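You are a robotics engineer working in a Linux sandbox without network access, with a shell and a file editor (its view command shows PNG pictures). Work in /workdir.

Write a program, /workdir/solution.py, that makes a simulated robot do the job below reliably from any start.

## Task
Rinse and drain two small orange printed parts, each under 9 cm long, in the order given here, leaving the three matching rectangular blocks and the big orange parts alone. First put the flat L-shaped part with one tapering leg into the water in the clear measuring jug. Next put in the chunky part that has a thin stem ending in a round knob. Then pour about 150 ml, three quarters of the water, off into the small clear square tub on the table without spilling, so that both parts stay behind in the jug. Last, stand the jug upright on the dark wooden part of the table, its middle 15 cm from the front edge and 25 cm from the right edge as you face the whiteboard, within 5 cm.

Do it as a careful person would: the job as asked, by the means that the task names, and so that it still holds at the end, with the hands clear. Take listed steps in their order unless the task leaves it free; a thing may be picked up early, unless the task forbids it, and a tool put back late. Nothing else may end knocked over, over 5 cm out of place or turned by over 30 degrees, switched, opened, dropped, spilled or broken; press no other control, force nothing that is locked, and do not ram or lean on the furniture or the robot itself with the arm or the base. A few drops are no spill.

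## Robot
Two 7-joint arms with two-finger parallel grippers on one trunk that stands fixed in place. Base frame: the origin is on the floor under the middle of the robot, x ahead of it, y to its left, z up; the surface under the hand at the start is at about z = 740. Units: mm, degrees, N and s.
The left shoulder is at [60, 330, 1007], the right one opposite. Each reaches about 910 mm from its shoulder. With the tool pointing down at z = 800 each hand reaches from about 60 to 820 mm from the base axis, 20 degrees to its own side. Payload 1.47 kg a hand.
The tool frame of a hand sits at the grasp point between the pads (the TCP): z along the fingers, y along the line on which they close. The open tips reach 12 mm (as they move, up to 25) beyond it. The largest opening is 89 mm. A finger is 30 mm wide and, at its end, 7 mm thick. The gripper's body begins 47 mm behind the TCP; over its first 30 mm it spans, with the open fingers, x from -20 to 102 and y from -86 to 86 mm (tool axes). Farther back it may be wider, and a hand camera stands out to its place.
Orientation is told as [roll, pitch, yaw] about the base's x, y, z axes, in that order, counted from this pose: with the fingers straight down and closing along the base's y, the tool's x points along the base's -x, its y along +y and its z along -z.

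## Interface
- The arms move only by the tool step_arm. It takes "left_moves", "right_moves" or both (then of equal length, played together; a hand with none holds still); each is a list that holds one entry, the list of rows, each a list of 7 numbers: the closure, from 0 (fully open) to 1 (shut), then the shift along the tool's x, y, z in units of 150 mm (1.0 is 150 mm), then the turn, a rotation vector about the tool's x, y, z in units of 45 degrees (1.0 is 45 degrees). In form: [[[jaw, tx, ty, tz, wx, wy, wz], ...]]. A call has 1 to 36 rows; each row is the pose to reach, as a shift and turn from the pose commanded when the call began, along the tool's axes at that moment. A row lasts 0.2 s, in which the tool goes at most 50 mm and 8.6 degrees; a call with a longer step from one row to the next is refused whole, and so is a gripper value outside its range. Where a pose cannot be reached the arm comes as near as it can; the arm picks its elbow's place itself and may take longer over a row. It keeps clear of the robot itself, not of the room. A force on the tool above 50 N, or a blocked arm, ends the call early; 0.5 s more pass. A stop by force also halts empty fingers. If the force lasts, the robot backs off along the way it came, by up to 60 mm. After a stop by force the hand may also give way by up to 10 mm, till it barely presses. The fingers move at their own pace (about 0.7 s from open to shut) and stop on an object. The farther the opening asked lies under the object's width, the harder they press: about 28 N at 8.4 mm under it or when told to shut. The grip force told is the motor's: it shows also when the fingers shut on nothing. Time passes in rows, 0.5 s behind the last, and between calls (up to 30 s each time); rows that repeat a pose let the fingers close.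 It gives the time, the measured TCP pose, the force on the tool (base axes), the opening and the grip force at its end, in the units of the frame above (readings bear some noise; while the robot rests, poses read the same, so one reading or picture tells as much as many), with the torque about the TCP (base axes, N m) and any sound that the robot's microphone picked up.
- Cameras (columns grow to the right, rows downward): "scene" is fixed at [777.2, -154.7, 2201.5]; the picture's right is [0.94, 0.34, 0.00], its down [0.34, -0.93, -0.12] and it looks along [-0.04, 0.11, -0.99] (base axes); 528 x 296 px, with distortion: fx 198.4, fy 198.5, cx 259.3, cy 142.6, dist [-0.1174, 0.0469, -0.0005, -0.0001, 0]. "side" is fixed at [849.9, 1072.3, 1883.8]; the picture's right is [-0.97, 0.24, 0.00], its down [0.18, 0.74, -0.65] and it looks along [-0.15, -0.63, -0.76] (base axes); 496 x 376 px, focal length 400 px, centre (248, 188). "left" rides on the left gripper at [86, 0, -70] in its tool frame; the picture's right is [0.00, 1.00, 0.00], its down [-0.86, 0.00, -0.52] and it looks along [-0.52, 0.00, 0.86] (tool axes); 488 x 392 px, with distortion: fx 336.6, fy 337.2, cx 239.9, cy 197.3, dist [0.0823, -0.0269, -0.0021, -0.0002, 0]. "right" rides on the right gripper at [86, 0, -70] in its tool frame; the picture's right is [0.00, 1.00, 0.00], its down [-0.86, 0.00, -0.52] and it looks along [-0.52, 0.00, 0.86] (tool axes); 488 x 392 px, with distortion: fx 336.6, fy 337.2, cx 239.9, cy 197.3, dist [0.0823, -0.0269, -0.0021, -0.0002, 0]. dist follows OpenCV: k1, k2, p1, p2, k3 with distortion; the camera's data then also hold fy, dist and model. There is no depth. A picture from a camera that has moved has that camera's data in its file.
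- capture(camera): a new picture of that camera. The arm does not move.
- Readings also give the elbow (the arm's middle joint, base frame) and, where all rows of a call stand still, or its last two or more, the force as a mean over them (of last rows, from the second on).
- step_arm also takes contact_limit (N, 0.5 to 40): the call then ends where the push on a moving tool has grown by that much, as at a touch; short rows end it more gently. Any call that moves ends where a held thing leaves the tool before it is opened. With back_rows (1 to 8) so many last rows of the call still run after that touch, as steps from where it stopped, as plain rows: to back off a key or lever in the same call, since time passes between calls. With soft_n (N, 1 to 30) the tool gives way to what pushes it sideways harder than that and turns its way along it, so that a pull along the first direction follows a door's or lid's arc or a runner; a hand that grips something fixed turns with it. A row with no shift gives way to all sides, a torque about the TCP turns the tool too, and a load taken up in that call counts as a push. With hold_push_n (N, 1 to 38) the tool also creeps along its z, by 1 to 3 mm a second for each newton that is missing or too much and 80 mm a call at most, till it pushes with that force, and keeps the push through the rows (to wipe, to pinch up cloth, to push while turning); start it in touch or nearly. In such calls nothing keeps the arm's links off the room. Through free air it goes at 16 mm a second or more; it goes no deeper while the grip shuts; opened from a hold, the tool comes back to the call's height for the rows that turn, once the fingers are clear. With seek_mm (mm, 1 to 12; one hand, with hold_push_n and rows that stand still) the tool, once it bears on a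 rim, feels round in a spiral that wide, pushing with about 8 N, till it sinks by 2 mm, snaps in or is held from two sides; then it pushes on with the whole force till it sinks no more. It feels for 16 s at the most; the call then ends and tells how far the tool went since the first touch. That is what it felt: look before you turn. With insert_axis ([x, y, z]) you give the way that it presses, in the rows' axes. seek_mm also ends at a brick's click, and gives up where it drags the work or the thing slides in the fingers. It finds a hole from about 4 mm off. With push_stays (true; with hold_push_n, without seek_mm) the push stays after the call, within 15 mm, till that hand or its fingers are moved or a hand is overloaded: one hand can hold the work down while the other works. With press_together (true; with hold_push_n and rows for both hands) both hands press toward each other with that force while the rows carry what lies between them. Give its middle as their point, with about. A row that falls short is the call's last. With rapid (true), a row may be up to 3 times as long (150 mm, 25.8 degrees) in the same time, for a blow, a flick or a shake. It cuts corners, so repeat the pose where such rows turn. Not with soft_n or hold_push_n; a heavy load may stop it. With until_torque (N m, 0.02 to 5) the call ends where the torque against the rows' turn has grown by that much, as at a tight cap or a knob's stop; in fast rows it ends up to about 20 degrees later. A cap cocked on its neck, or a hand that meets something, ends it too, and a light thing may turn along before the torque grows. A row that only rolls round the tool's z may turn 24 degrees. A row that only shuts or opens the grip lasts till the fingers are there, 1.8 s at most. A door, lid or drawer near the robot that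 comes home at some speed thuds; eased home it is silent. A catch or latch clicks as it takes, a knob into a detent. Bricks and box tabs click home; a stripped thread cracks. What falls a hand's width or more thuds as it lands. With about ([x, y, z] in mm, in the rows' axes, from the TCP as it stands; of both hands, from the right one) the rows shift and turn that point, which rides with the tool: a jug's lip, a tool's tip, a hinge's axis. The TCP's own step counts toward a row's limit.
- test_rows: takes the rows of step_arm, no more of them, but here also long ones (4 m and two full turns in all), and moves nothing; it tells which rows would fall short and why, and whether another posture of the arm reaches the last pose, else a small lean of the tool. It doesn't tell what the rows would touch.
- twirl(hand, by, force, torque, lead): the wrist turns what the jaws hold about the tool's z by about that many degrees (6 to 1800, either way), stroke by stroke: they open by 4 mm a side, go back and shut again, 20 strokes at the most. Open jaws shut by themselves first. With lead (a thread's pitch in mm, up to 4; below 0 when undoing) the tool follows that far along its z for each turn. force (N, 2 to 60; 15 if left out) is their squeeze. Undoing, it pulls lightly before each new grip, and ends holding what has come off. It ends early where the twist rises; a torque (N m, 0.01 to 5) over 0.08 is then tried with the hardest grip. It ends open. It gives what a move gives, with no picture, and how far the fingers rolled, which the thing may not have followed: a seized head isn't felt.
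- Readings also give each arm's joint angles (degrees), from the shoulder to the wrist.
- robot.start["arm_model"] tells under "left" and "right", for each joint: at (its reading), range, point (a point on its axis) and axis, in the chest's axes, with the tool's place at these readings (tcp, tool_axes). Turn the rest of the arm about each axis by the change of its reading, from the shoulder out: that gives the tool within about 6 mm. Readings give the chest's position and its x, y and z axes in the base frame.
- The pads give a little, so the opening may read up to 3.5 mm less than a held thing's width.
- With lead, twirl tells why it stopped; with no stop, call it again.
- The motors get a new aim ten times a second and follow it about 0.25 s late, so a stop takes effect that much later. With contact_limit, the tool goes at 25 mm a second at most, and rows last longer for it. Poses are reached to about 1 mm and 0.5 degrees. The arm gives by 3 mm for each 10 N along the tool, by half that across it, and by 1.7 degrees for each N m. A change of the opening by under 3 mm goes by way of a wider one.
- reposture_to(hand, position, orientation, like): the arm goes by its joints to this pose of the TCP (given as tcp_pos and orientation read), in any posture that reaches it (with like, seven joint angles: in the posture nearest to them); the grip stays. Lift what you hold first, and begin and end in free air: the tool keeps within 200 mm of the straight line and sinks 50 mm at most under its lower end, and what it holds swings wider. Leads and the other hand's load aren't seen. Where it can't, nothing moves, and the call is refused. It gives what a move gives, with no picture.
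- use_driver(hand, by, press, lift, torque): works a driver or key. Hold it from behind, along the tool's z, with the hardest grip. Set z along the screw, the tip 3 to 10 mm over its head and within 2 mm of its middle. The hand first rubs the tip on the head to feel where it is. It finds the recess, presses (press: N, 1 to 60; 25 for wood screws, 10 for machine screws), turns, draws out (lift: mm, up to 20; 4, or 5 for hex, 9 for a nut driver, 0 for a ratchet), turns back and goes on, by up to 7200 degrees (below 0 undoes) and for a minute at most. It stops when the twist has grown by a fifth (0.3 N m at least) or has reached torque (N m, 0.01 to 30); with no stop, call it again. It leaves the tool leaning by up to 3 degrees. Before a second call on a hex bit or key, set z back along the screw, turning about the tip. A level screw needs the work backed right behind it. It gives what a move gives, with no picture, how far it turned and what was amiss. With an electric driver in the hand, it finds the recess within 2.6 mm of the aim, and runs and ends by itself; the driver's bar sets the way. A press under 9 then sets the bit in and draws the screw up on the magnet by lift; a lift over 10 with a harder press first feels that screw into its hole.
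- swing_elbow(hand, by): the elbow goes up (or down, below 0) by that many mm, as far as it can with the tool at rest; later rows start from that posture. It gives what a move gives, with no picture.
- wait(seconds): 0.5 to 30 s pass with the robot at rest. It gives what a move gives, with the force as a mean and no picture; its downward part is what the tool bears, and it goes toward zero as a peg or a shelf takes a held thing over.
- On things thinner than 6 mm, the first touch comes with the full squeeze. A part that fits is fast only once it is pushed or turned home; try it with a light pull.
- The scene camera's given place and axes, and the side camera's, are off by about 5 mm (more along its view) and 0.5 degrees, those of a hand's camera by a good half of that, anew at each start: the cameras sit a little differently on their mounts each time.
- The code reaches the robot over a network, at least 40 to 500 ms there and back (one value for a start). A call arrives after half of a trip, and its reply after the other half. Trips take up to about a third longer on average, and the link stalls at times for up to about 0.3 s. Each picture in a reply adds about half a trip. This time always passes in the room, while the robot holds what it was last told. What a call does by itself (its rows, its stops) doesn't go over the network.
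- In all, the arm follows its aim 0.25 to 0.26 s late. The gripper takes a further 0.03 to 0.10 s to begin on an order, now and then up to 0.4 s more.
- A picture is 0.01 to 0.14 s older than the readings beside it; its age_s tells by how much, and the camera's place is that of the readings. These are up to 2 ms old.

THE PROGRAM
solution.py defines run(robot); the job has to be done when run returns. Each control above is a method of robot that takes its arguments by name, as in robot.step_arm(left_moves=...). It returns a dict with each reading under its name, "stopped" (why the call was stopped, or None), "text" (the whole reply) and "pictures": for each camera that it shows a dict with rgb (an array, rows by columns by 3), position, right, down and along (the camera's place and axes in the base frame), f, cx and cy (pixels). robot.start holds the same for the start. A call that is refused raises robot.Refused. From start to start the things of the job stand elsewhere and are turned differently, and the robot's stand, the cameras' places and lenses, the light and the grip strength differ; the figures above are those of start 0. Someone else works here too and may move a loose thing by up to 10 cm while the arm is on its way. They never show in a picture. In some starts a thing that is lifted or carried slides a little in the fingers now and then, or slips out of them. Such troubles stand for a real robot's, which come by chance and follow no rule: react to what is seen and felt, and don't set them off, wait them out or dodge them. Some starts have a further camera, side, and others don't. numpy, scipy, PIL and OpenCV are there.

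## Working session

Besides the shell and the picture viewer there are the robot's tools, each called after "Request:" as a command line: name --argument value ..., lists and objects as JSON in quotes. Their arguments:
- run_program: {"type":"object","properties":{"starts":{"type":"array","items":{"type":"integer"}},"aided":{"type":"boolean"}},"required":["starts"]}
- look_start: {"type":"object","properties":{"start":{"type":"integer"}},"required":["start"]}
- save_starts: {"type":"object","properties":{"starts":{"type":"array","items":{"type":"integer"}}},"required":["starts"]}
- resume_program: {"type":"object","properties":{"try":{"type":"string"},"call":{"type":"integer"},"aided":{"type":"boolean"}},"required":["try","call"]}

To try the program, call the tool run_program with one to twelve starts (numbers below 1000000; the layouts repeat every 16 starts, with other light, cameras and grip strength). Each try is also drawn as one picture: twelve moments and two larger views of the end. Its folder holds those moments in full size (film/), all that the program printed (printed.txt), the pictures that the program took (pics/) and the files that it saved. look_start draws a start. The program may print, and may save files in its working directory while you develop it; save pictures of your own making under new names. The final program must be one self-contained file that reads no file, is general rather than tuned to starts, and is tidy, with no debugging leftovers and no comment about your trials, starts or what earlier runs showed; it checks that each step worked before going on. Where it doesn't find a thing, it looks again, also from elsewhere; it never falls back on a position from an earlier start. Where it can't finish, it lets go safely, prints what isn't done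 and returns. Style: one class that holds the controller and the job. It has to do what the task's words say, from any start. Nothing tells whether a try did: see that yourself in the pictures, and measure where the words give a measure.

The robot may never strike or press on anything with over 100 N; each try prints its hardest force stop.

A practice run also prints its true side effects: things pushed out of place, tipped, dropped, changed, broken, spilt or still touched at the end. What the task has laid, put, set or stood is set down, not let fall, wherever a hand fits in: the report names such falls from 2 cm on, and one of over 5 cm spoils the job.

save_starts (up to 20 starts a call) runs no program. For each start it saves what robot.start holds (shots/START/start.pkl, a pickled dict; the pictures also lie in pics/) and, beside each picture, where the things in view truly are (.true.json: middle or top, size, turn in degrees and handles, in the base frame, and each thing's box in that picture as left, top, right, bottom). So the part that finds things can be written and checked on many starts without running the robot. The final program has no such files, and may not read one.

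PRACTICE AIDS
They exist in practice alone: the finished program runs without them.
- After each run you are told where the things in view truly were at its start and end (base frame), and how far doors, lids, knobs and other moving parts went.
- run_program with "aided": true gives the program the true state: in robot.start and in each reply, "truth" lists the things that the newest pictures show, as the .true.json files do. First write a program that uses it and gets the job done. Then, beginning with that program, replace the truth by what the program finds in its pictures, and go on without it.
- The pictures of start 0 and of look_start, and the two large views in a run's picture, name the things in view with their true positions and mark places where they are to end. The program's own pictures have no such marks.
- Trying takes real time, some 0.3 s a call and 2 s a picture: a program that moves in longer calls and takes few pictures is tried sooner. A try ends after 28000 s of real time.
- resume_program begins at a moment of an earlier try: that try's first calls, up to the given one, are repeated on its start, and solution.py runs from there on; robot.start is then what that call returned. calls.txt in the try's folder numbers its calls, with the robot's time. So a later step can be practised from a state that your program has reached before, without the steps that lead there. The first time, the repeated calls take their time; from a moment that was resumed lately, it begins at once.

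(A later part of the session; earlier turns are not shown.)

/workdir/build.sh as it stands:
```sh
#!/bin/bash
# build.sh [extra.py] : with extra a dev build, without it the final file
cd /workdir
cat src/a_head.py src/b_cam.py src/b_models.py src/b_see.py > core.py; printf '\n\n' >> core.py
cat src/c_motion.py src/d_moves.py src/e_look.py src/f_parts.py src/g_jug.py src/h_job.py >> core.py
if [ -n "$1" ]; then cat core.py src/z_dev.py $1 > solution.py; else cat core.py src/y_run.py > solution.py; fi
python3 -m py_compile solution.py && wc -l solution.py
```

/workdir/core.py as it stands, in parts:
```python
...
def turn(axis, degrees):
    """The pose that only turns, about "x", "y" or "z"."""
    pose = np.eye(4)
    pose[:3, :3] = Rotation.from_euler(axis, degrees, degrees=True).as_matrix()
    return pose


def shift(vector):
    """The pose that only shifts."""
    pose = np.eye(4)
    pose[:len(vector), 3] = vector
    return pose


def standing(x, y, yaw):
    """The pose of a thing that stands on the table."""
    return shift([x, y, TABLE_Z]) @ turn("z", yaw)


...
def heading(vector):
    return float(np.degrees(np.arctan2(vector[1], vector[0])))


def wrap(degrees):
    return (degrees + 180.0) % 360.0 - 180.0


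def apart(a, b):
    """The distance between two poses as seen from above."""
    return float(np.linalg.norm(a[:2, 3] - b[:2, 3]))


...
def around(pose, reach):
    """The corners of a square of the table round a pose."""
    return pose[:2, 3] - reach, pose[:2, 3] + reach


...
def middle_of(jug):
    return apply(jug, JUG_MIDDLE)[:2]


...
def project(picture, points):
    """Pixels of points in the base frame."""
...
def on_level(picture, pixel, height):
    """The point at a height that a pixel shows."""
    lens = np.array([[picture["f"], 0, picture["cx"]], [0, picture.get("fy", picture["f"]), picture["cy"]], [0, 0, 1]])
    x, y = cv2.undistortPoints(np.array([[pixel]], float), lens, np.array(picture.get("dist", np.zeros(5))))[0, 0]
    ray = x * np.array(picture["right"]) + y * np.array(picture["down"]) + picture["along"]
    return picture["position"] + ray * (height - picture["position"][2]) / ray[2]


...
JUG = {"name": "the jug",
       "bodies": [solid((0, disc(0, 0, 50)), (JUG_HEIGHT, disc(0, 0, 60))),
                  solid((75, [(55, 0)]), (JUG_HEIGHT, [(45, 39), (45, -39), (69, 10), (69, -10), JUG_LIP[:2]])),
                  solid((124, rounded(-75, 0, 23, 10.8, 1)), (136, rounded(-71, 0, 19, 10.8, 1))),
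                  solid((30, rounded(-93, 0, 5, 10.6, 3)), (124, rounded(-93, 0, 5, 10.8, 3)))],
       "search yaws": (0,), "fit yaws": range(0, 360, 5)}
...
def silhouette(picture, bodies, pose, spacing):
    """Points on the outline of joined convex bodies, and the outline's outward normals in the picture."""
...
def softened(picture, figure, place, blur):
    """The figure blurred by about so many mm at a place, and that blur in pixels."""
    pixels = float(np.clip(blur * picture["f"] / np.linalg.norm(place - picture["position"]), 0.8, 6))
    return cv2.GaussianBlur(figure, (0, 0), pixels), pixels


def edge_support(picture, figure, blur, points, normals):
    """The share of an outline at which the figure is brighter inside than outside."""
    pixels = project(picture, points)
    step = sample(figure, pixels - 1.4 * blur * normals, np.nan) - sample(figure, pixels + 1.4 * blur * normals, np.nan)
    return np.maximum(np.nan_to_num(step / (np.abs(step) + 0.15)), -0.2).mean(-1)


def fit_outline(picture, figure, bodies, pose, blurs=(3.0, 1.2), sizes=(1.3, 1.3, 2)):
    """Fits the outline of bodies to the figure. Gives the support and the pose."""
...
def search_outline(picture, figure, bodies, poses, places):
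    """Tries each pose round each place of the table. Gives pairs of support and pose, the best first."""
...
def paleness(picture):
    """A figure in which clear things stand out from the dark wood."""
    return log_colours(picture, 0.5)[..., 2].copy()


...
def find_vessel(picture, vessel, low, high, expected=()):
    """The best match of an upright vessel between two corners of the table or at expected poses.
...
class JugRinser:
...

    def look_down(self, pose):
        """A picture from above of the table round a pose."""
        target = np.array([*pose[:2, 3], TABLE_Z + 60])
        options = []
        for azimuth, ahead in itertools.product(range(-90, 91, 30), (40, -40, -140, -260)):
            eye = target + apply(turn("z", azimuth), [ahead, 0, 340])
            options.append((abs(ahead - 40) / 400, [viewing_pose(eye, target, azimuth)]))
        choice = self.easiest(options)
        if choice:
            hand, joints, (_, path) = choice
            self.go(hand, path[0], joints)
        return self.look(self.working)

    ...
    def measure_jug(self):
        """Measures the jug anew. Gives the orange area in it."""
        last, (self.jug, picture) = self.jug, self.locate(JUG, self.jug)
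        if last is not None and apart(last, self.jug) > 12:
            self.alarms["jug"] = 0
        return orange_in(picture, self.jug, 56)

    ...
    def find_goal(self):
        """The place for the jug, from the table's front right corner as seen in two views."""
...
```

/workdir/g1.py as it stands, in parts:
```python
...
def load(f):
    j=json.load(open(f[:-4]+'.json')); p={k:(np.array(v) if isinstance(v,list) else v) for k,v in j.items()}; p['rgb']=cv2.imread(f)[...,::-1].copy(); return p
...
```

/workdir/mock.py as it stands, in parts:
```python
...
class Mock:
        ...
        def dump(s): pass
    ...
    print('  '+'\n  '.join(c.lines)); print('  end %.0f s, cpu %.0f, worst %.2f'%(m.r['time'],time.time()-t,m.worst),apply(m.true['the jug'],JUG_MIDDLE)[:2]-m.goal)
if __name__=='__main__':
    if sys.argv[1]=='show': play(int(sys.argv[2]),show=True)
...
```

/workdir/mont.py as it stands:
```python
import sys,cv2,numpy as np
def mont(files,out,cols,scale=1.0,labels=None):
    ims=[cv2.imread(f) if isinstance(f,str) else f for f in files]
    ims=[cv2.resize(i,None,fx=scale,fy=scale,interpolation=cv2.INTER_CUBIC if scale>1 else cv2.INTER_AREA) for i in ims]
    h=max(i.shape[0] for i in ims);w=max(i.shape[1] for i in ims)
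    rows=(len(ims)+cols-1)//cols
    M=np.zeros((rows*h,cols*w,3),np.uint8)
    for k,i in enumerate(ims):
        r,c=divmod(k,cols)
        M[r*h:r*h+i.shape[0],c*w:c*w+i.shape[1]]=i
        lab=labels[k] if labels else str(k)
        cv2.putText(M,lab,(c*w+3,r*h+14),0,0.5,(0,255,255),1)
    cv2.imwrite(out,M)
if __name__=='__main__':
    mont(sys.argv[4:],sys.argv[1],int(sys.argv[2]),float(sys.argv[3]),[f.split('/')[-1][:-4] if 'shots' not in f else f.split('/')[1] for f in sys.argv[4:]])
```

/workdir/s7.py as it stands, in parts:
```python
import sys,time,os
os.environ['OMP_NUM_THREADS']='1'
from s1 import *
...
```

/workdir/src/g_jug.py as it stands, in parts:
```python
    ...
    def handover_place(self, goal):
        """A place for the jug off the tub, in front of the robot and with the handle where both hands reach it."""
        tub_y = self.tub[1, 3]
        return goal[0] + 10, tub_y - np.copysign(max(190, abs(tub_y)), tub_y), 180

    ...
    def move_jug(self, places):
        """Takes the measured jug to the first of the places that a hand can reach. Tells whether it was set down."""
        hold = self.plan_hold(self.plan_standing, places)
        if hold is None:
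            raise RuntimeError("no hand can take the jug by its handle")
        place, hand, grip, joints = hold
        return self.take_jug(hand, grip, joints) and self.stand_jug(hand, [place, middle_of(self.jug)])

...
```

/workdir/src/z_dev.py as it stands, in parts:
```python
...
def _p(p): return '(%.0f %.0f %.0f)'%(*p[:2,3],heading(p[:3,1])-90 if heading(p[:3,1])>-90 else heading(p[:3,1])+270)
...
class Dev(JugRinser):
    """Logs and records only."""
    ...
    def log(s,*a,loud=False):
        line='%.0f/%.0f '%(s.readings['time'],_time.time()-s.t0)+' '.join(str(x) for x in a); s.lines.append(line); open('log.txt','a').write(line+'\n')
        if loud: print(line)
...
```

Request:
run_program --starts '[69,70,71,72,73,74,75,76,77,78,79,80]'

```text
start 69: the program ran to its end; ended at 584 s after 158 calls; force stops 0; side effects: none; picture: runs/030_start69/film.png
truly, at the start (base frame, mm): printed gripper finger middle [699.0, 187.0, 747.0], turned -64.0 degrees; measuring jug middle [482.0, -125.0, 812.0], turned -90.0 degrees; printed pivot arm middle [762.0, -188.0, 753.0], turned 162.0 degrees; empty parts tub middle [467.0, 218.0, 782.0], turned 82.0 degrees; work table top [763.0, 90.0, 740.0], turned -90.0 degrees
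truly, at the end (base frame, mm): printed gripper finger middle [427.0, -257.0, 759.0], turned -10.0 degrees; measuring jug middle [437.0, -274.0, 812.0], turned 1.0 degrees; printed pivot arm middle [403.0, -288.0, 777.0], turned 137.0 degrees; empty parts tub middle [467.0, 218.0, 782.0], turned 82.0 degrees; work table top [763.0, 90.0, 740.0], turned -90.0 degrees
truly, parts that move: block three brass insert slides from 0 (shut) to 4 (open) mm: 0 at the start, 0 to 0 on the way, 0 at the end; block two brass insert slides from 0 (shut) to 4 (open) mm: 0 at the start, 0 to 0 on the way, 0 at the end; block one brass insert slides from 0 (shut) to 4 (open) mm: 0 at the start, 0 to 0 on the way, 0 at the end; motor six rotor turns from 0 (shut) to 360 (open) degrees: 0 at the start, 0 to 0 on the way, 0 at the end; press carriage slides from 0 (shut) to 32 (open) mm: -0 at the start, -0 to -0 on the way, -0 at the end
The job is done. By weight, 157 ml were poured off.

start 70: the program ran to its end; ended at 462 s after 116 calls; force stops 0; side effects: none; picture: runs/030_start70/film.png
truly, at the start (base frame, mm): printed gripper finger middle [674.0, 323.0, 747.0], turned -8.0 degrees; measuring jug middle [433.0, -225.0, 812.0], turned -90.0 degrees; printed pivot arm middle [832.0, -274.0, 753.0], turned 11.0 degrees; empty parts tub middle [393.0, 84.0, 782.0], turned -141.0 degrees; work table top [712.0, -10.0, 740.0], turned -90.0 degrees; block two brass insert middle [500.0, 35.0, 757.0], slid to 0.0 (shut 0.0, open 4.0); block one brass insert middle [500.0, 100.0, 757.0], slid to 0.0 (shut 0.0, open 4.0); printed mount block middle [500.0, 35.0, 748.0], turned -95.0 degrees; printed mount block middle [500.0, 100.0, 748.0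], turned -86.0 degrees; block three brass insert middle [500.0, -30.0, 757.0], slid to 0.0 (shut 0.0, open 4.0); printed mount block middle [500.0, -30.0, 748.0], turned -87.0 degrees; new ring bearing middle [512.0, 190.0, 743.0], turned -90.0 degrees; cycloid disc middle [512.0, 280.0, 744.0], turned -90.0 degrees
truly, at the end (base frame, mm): printed gripper finger middle [378.0, -373.0, 763.0], turned -6.0 degrees; measuring jug middle [386.0, -380.0, 812.0], turned -71.0 degrees; printed pivot arm middle [376.0, -338.0, 777.0], turned -171.0 degrees; empty parts tub middle [393.0, 84.0, 782.0], turned -141.0 degrees; work table top [712.0, -10.0, 740.0], turned -90.0 degrees; rubber stud cap middle [624.0, 527.0, 765.0], turned -176.0 degrees
truly, parts that move: block two brass insert slides from 0 (shut) to 4 (open) mm: 0 at the start, 0 to 0 on the way, 0 at the end; block one brass insert slides from 0 (shut) to 4 (open) mm: 0 at the start, 0 to 0 on the way, 0 at the end; block three brass insert slides from 0 (shut) to 4 (open) mm: 0 at the start, 0 to 0 on the way, 0 at the end; trip button slides from 0 (shut) to 3 (open) mm: -0 at the start, -0 to -0 on the way, -0 at the end; reset lever turns from 0 (shut) to 35 (open) degrees: 0.3 at the start, 0.3 to 0.3 on the way, 0.3 at the end; press carriage slides from 0 (shut) to 32 (open) mm: -0 at the start, -0 to -0 on the way, -0 at the end
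The job is done. By weight, 150 ml were poured off.

start 71: the program ran to its end; ended at 435 s after 116 calls; force stops 0; side effects: none; picture: runs/030_start71/film.png
truly, at the start (base frame, mm): printed gripper finger middle [744.0, 389.0, 747.0], turned 132.0 degrees; measuring jug middle [482.0, -25.0, 812.0], turned -90.0 degrees; printed pivot arm middle [695.0, 46.0, 753.0], turned -23.0 degrees; empty parts tub middle [453.0, 117.0, 782.0], turned -75.0 degrees; work table top [763.0, 190.0, 740.0], turned -90.0 degrees
truly, at the end (base frame, mm): printed gripper finger middle [444.0, -127.0, 791.0], turned -52.0 degrees; measuring jug middle [419.0, -171.0, 812.0], turned -110.0 degrees; printed pivot arm middle [426.0, -145.0, 767.0], turned 144.0 degrees; empty parts tub middle [453.0, 117.0, 782.0], turned -75.0 degrees; work table top [763.0, 190.0, 740.0], turned -90.0 degrees; harness wire middle [582.0, -571.0, 772.0]; cycloid disc middle [562.0, 480.0, 744.0], turned -90.0 degrees; harness wire middle [568.0, -576.0, 756.0]; harness wire middle [593.0, -595.0, 772.0]
truly, parts that move: block two brass insert slides from 0 (shut) to 4 (open) mm: 0 at the start, 0 to 0 on the way, 0 at the end; block three brass insert slides from 0 (shut) to 4 (open) mm: 0 at the start, 0 to 0 on the way, 0 at the end; block one brass insert slides from 0 (shut) to 4 (open) mm: 0 at the start, 0 to 0 on the way, 0 at the end; motor six rotor turns from 0 (shut) to 360 (open) degrees: 0 at the start, 0 to 0 on the way, 0 at the end
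The job is done. By weight, 155 ml were poured off.

start 72: the program ran to its end; ended at 454 s after 126 calls; force stops 0; side effects: none; picture: runs/030_start72/film.png
truly, at the start (base frame, mm): printed gripper finger middle [608.0, 322.0, 747.0], turned 4.0 degrees; measuring jug middle [420.0, -119.0, 812.0], turned 128.0 degrees; printed pivot arm middle [849.0, -128.0, 753.0], turned -90.0 degrees; empty parts tub middle [396.0, 66.0, 782.0], turned -51.0 degrees; work table top [713.0, 90.0, 740.0], turned -90.0 degrees; signal wire middle [544.0, -116.0, 741.0]; signal wire middle [546.0, -114.0, 741.0]; block two brass insert middle [500.0, 135.0, 757.0], slid to 0.0 (shut 0.0, open 4.0); block three brass insert middle [500.0, 70.0, 757.0], slid to 0.0 (shut 0.0, open 4.0)
truly, at the end (base frame, mm): printed gripper finger middle [349.0, -243.0, 782.0], turned 163.0 degrees; measuring jug middle [386.0, -272.0, 812.0], turned -51.0 degrees; printed pivot arm middle [373.0, -235.0, 778.0], turned 37.0 degrees; empty parts tub middle [396.0, 66.0, 782.0], turned -51.0 degrees; work table top [713.0, 90.0, 740.0], turned -90.0 degrees; cycloid disc middle [512.0, 380.0, 744.0], turned -90.0 degrees; harness wire middle [532.0, -671.0, 772.0]
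truly, parts that move: block two brass insert slides from 0 (shut) to 4 (open) mm: 0 at the start, 0 to 0 on the way, 0 at the end; block three brass insert slides from 0 (shut) to 4 (open) mm: 0 at the start, 0 to 0 on the way, 0 at the end; block one brass insert slides from 0 (shut) to 4 (open) mm: 0 at the start, 0 to 0 on the way, 0 at the end; motor six rotor turns from 0 (shut) to 360 (open) degrees: 0 at the start, 0 to 0 on the way, 0 at the end; iron heat key slides from 0 (shut) to 2 (open) mm: -0 at the start, -0 to -0 on the way, -0 at the end; press carriage slides from 0 (shut) to 32 (open) mm: -0 at the start, -0 to -0 on the way, -0 at the end
The job is done. By weight, 150 ml were poured off.

start 73: the program ran to its end; ended at 572 s after 138 calls; force stops 0; side effects: none; picture: runs/030_start73/film.png
truly, at the start (base frame, mm): printed gripper finger middle [715.0, 346.0, 747.0], turned -152.0 degrees; measuring jug middle [482.0, -75.0, 812.0], turned -90.0 degrees; printed pivot arm middle [690.0, -33.0, 753.0], turned -141.0 degrees; empty parts tub middle [448.0, 229.0, 782.0], turned -80.0 degrees; work table top [763.0, 140.0, 740.0], turned -90.0 degrees
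truly, at the end (base frame, mm): printed gripper finger middle [442.0, -205.0, 763.0], turned 125.0 degrees; measuring jug middle [417.0, -226.0, 812.0], turned -150.0 degrees; printed pivot arm middle [431.0, -245.0, 768.0], turned 133.0 degrees; empty parts tub middle [448.0, 229.0, 782.0], turned -80.0 degrees; work table top [763.0, 140.0, 740.0], turned -90.0 degrees; cycloid disc middle [562.0, 430.0, 744.0], turned -90.0 degrees; harness wire middle [582.0, -621.0, 772.0]
truly, parts that move: block three brass insert slides from 0 (shut) to 4 (open) mm: 0 at the start, 0 to 0 on the way, 0 at the end; block two brass insert slides from 0 (shut) to 4 (open) mm: 0 at the start, 0 to 0 on the way, 0 at the end; block one brass insert slides from 0 (shut) to 4 (open) mm: 0 at the start, 0 to 0 on the way, 0 at the end; motor six rotor turns from 0 (shut) to 360 (open) degrees: 0 at the start, 0 to 0 on the way, 0 at the end
The job is done. By weight, 149 ml were poured off.

start 74: the program ran to its end; ended at 769 s after 225 calls; force stops 0; side effects: none; picture: runs/030_start74/film.png
truly, at the start (base frame, mm): printed gripper finger middle [754.0, 336.0, 747.0], turned -80.0 degrees; measuring jug middle [482.0, -125.0, 812.0], turned -90.0 degrees; printed pivot arm middle [786.0, -158.0, 753.0], turned -105.0 degrees; empty parts tub middle [421.0, 183.0, 782.0], turned -121.0 degrees; work table top [763.0, 90.0, 740.0], turned -90.0 degrees; rubber stud cap middle [674.0, 626.0, 765.0], turned -176.0 degrees; reset lever middle [701.0, 628.0, 771.0], turned to 0.3 degrees (shut 0.0, open 35.0); trip button middle [711.0, 600.0, 776.0], slid to -0.0 (shut 0.0, open 3.0); circuit breaker middle [707.0, 616.0, 757.0], turned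 -176.0 degrees; signal wire middle [594.0, -116.0, 741.0]; signal wire middle [596.0, -114.0, 741.0]; rubber stud cap middle [741.0, 605.0, 765.0], turned -176.0 degrees; block three brass insert middle [550.0, 70.0, 757.0], slid to 0.0 (shut 0.0, open 4.0); wrapped terminal strip middle [710.0, 498.0, 751.0], turned -179.0 degrees; printed mount block middle [550.0, 70.0, 748.0], turned -87.0 degrees
truly, at the end (base frame, mm): printed gripper finger middle [396.0, -265.0, 763.0], turned -122.0 degrees; measuring jug middle [424.0, -272.0, 812.0], turned -35.0 degrees; printed pivot arm middle [414.0, -239.0, 787.0], turned -93.0 degrees; empty parts tub middle [421.0, 183.0, 782.0], turned -121.0 degrees; work table top [763.0, 90.0, 740.0], turned -90.0 degrees
truly, parts that move: reset lever turns from 0 (shut) to 35 (open) degrees: 0.3 at the start, 0.3 to 0.3 on the way, 0.3 at the end; trip button slides from 0 (shut) to 3 (open) mm: -0 at the start, -0 to -0 on the way, -0 at the end; block three brass insert slides from 0 (shut) to 4 (open) mm: 0 at the start, 0 to 0 on the way, 0 at the end; block two brass insert slides from 0 (shut) to 4 (open) mm: 0 at the start, 0 to 0 on the way, 0 at the end; block one brass insert slides from 0 (shut) to 4 (open) mm: 0 at the start, 0 to 0 on the way, 0 at the end; motor six rotor turns from 0 (shut) to 360 (open) degrees: 0 at the start, 0 to 0 on the way, 0 at the end
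Stopped: the jug could not be set down at its place. Not done: stand the jug at its place; check the result.

start 75: the program ran to its end; ended at 427 s after 116 calls; force stops 0; side effects: none; picture: runs/030_start75/film.png
truly, at the start (base frame, mm): printed gripper finger middle [626.0, 292.0, 747.0], turned 179.0 degrees; measuring jug middle [482.0, -25.0, 812.0], turned -90.0 degrees; printed pivot arm middle [813.0, -64.0, 753.0], turned -29.0 degrees; empty parts tub middle [444.0, 191.0, 782.0], turned -16.0 degrees; work table top [763.0, 190.0, 740.0], turned -90.0 degrees; signal wire middle [594.0, -16.0, 741.0]; signal wire middle [596.0, -14.0, 741.0]; block three brass insert middle [550.0, 170.0, 757.0], slid to 0.0 (shut 0.0, open 4.0)
truly, at the end (base frame, mm): printed gripper finger middle [459.0, -158.0, 763.0], turned 88.0 degrees; measuring jug middle [427.0, -174.0, 812.0], turned -130.0 degrees; printed pivot arm middle [426.0, -142.0, 777.0], turned 3.0 degrees; empty parts tub middle [444.0, 191.0, 782.0], turned -16.0 degrees; work table top [763.0, 190.0, 740.0], turned -90.0 degrees; harness wire middle [582.0, -571.0, 772.0]; cycloid disc middle [562.0, 480.0, 744.0], turned -90.0 degrees; harness wire middle [568.0, -576.0, 756.0]; harness wire middle [593.0, -595.0, 772.0]
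truly, parts that move: block three brass insert slides from 0 (shut) to 4 (open) mm: 0 at the start, 0 to 0 on the way, 0 at the end; block two brass insert slides from 0 (shut) to 4 (open) mm: 0 at the start, 0 to 0 on the way, 0 at the end; block one brass insert slides from 0 (shut) to 4 (open) mm: 0 at the start, 0 to 0 on the way, 0 at the end; motor six rotor turns from 0 (shut) to 360 (open) degrees: 0 at the start, 0 to 0 on the way, 0 at the end
The job is done. By weight, 146 ml were poured off.

start 76: the program ran to its end; ended at 450 s after 116 calls; force stops 0; side effects: none; picture: runs/030_start76/film.png
truly, at the start (base frame, mm): printed gripper finger middle [647.0, 353.0, 747.0], turned 132.0 degrees; measuring jug middle [432.0, -75.0, 812.0], turned -90.0 degrees; printed pivot arm middle [789.0, -96.0, 753.0], turned 154.0 degrees; empty parts tub middle [404.0, 84.0, 782.0], turned 169.0 degrees; work table top [713.0, 140.0, 740.0], turned -90.0 degrees; signal wire middle [544.0, -66.0, 741.0]; signal wire middle [546.0, -64.0, 741.0]; block three brass insert middle [500.0, 120.0, 757.0], slid to 0.0 (shut 0.0, open 4.0); bus adapter board middle [611.0, -170.0, 746.0], turned 164.0 degrees; printed mount block middle [500.0, 185.0, 748.0], turned -95.0 degrees; printed mount block middle [500.0, 120.0, 748.0], turned -87.0 degrees; printed mount block middle [500.0, 250.0, 748.0], turned -86.0 degrees; bus adapter board middle [612.0, -220.0, 746.0], turned -29.0 degrees; voltage converter board middle [607.0, -274.0, 748.0], turned 118.0 degrees
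truly, at the end (base frame, mm): printed gripper finger middle [423.0, -207.0, 794.0], turned 112.0 degrees; measuring jug middle [376.0, -223.0, 812.0], turned -150.0 degrees; printed pivot arm middle [398.0, -207.0, 767.0], turned 95.0 degrees; empty parts tub middle [404.0, 84.0, 782.0], turned 169.0 degrees; work table top [713.0, 140.0, 740.0], turned -90.0 degrees; cycloid disc middle [512.0, 430.0, 744.0], turned -90.0 degrees; harness wire middle [532.0, -621.0, 772.0]; harness wire middle [543.0, -645.0, 772.0]; harness wire middle [518.0, -626.0, 756.0]; harness wire middle [542.0, -609.0, 755.0]; heat shrink pack middle [667.0, -690.0, 872.0], turned -90.0 degrees
truly, parts that move: block three brass insert slides from 0 (shut) to 4 (open) mm: 0 at the start, 0 to 0 on the way, 0 at the end; block two brass insert slides from 0 (shut) to 4 (open) mm: 0 at the start, 0 to 0 on the way, 0 at the end; block one brass insert slides from 0 (shut) to 4 (open) mm: 0 at the start, 0 to 0 on the way, 0 at the end; motor six rotor turns from 0 (shut) to 360 (open) degrees: 0 at the start, 0 to 0 on the way, 0 at the end; iron heat key slides from 0 (shut) to 2 (open) mm: -0 at the start, -0 to -0 on the way, -0 at the end; press carriage slides from 0 (shut) to 32 (open) mm: -0 at the start, -0 to -0 on the way, -0 at the end
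The job is done. By weight, 148 ml were poured off.

start 77: the program ran to its end; ended at 551 s after 135 calls; force stops 0; side effects: none; picture: runs/030_start77/film.png
truly, at the start (base frame, mm): printed gripper finger middle [629.0, 372.0, 747.0], turned 6.0 degrees; measuring jug middle [418.0, 3.0, 812.0], turned 67.0 degrees; printed pivot arm middle [658.0, 18.0, 753.0], turned 23.0 degrees; empty parts tub middle [370.0, 160.0, 782.0], turned 179.0 degrees; work table top [713.0, 190.0, 740.0], turned -90.0 degrees
truly, at the end (base frame, mm): printed gripper finger middle [389.0, -141.0, 763.0], turned 129.0 degrees; measuring jug middle [372.0, -169.0, 812.0], turned -112.0 degrees; printed pivot arm middle [368.0, -149.0, 767.0], turned 129.0 degrees; empty parts tub middle [370.0, 160.0, 782.0], turned 179.0 degrees; work table top [713.0, 190.0, 740.0], turned -90.0 degrees; harness wire middle [532.0, -571.0, 772.0]; cycloid disc middle [512.0, 480.0, 744.0], turned -90.0 degrees; harness wire middle [543.0, -595.0, 772.0]; harness wire middle [518.0, -576.0, 756.0]; harness wire middle [540.0, -607.0, 767.0]; harness wire middle [542.0, -559.0, 755.0]; new ring bearing middle [512.0, 390.0, 743.0], turned -90.0 degrees; harness wire middle [531.0, -649.0, 773.0]
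truly, parts that move: block two brass insert slides from 0 (shut) to 4 (open) mm: 0 at the start, 0 to 0 on the way, 0 at the end; block one brass insert slides from 0 (shut) to 4 (open) mm: 0 at the start, 0 to 0 on the way, 0 at the end; block three brass insert slides from 0 (shut) to 4 (open) mm: 0 at the start, 0 to 0 on the way, 0 at the end; motor six rotor turns from 0 (shut) to 360 (open) degrees: 0 at the start, 0 to 0 on the way, 0 at the end; iron heat key slides from 0 (shut) to 2 (open) mm: -0 at the start, -0 to -0 on the way, -0 at the end
The job is done. By weight, 146 ml were poured off.

start 78: the program ran to its end; ended at 442 s after 116 calls; force stops 0; side effects: none; picture: runs/030_start78/film.png
truly, at the start (base frame, mm): printed gripper finger middle [663.0, 214.0, 747.0], turned 150.0 degrees; measuring jug middle [425.0, -120.0, 812.0], turned 62.0 degrees; printed pivot arm middle [632.0, -116.0, 753.0], turned 12.0 degrees; empty parts tub middle [398.0, 228.0, 782.0], turned -49.0 degrees; work table top [712.0, 90.0, 740.0], turned -90.0 degrees
truly, at the end (base frame, mm): printed gripper finger middle [339.0, -283.0, 775.0], turned 100.0 degrees; measuring jug middle [385.0, -268.0, 812.0], turned 23.0 degrees; printed pivot arm middle [373.0, -275.0, 767.0], turned -86.0 degrees; empty parts tub middle [398.0, 228.0, 782.0], turned -49.0 degrees; work table top [712.0, 90.0, 740.0], turned -90.0 degrees; cycloid disc middle [512.0, 380.0, 744.0], turned -90.0 degrees; harness wire middle [532.0, -671.0, 772.0]
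truly, parts that move: block two brass insert slides from 0 (shut) to 4 (open) mm: 0 at the start, 0 to 0 on the way, 0 at the end; block one brass insert slides from 0 (shut) to 4 (open) mm: 0 at the start, 0 to 0 on the way, 0 at the end; block three brass insert slides from 0 (shut) to 4 (open) mm: 0 at the start, 0 to 0 on the way, 0 at the end; motor six rotor turns from 0 (shut) to 360 (open) degrees: 0 at the start, 0 to 0 on the way, 0 at the end; iron heat key slides from 0 (shut) to 2 (open) mm: -0 at the start, -0 to -0 on the way, -0 at the end
The job is done. By weight, 154 ml were poured off.

start 79: the program ran to its end; ended at 435 s after 119 calls; force stops 0; side effects: none; picture: runs/030_start79/film.png
truly, at the start (base frame, mm): printed gripper finger middle [747.0, 271.0, 747.0], turned 29.0 degrees; measuring jug middle [532.0, -75.0, 812.0], turned -90.0 degrees; printed pivot arm middle [826.0, -111.0, 753.0], turned 97.0 degrees; empty parts tub middle [464.0, 86.0, 782.0], turned 137.0 degrees; work table top [813.0, 140.0, 740.0], turned -90.0 degrees
truly, at the end (base frame, mm): printed gripper finger middle [441.0, -193.0, 795.0], turned 37.0 degrees; measuring jug middle [483.0, -224.0, 812.0], turned -50.0 degrees; printed pivot arm middle [467.0, -198.0, 777.0], turned 33.0 degrees; empty parts tub middle [464.0, 86.0, 782.0], turned 137.0 degrees; work table top [813.0, 140.0, 740.0], turned -90.0 degrees
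truly, parts that move: block two brass insert slides from 0 (shut) to 4 (open) mm: 0 at the start, 0 to 0 on the way, 0 at the end; block three brass insert slides from 0 (shut) to 4 (open) mm: 0 at the start, 0 to 0 on the way, 0 at the end; block one brass insert slides from 0 (shut) to 4 (open) mm: 0 at the start, 0 to 0 on the way, 0 at the end; motor six rotor turns from 0 (shut) to 360 (open) degrees: 0 at the start, 0 to 0 on the way, 0 at the end
The job is done. By weight, 159 ml were poured off.

start 80: the program ran to its end; ended at 419 s after 117 calls; force stops 0; side effects: none; picture: runs/030_start80/film.png
truly, at the start (base frame, mm): printed gripper finger middle [684.0, 448.0, 747.0], turned -92.0 degrees; measuring jug middle [482.0, -25.0, 812.0], turned -90.0 degrees; printed pivot arm middle [679.0, 2.0, 753.0], turned -21.0 degrees; empty parts tub middle [457.0, 135.0, 782.0], turned -2.0 degrees; work table top [763.0, 190.0, 740.0], turned -90.0 degrees; signal wire middle [594.0, -16.0, 741.0]; signal wire middle [596.0, -14.0, 741.0]
truly, at the end (base frame, mm): printed gripper finger middle [449.0, -126.0, 795.0], turned -39.0 degrees; measuring jug middle [426.0, -174.0, 812.0], turned -129.0 degrees; printed pivot arm middle [448.0, -153.0, 777.0], turned -43.0 degrees; empty parts tub middle [457.0, 135.0, 782.0], turned -2.0 degrees; work table top [763.0, 190.0, 740.0], turned -90.0 degrees; harness wire middle [582.0, -571.0, 772.0]; cycloid disc middle [562.0, 480.0, 744.0], turned -90.0 degrees; harness wire middle [568.0, -576.0, 756.0]; harness wire middle [593.0, -595.0, 772.0]
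truly, parts that move: block three brass insert slides from 0 (shut) to 4 (open) mm: 0 at the start, 0 to 0 on the way, 0 at the end; block two brass insert slides from 0 (shut) to 4 (open) mm: 0 at the start, 0 to 0 on the way, 0 at the end; block one brass insert slides from 0 (shut) to 4 (open) mm: 0 at the start, 0 to 0 on the way, 0 at the end; motor six rotor turns from 0 (shut) to 360 (open) degrees: 0 at the start, 0 to 0 on the way, 0 at the end
The job is done. By weight, 151 ml were poured off.
```

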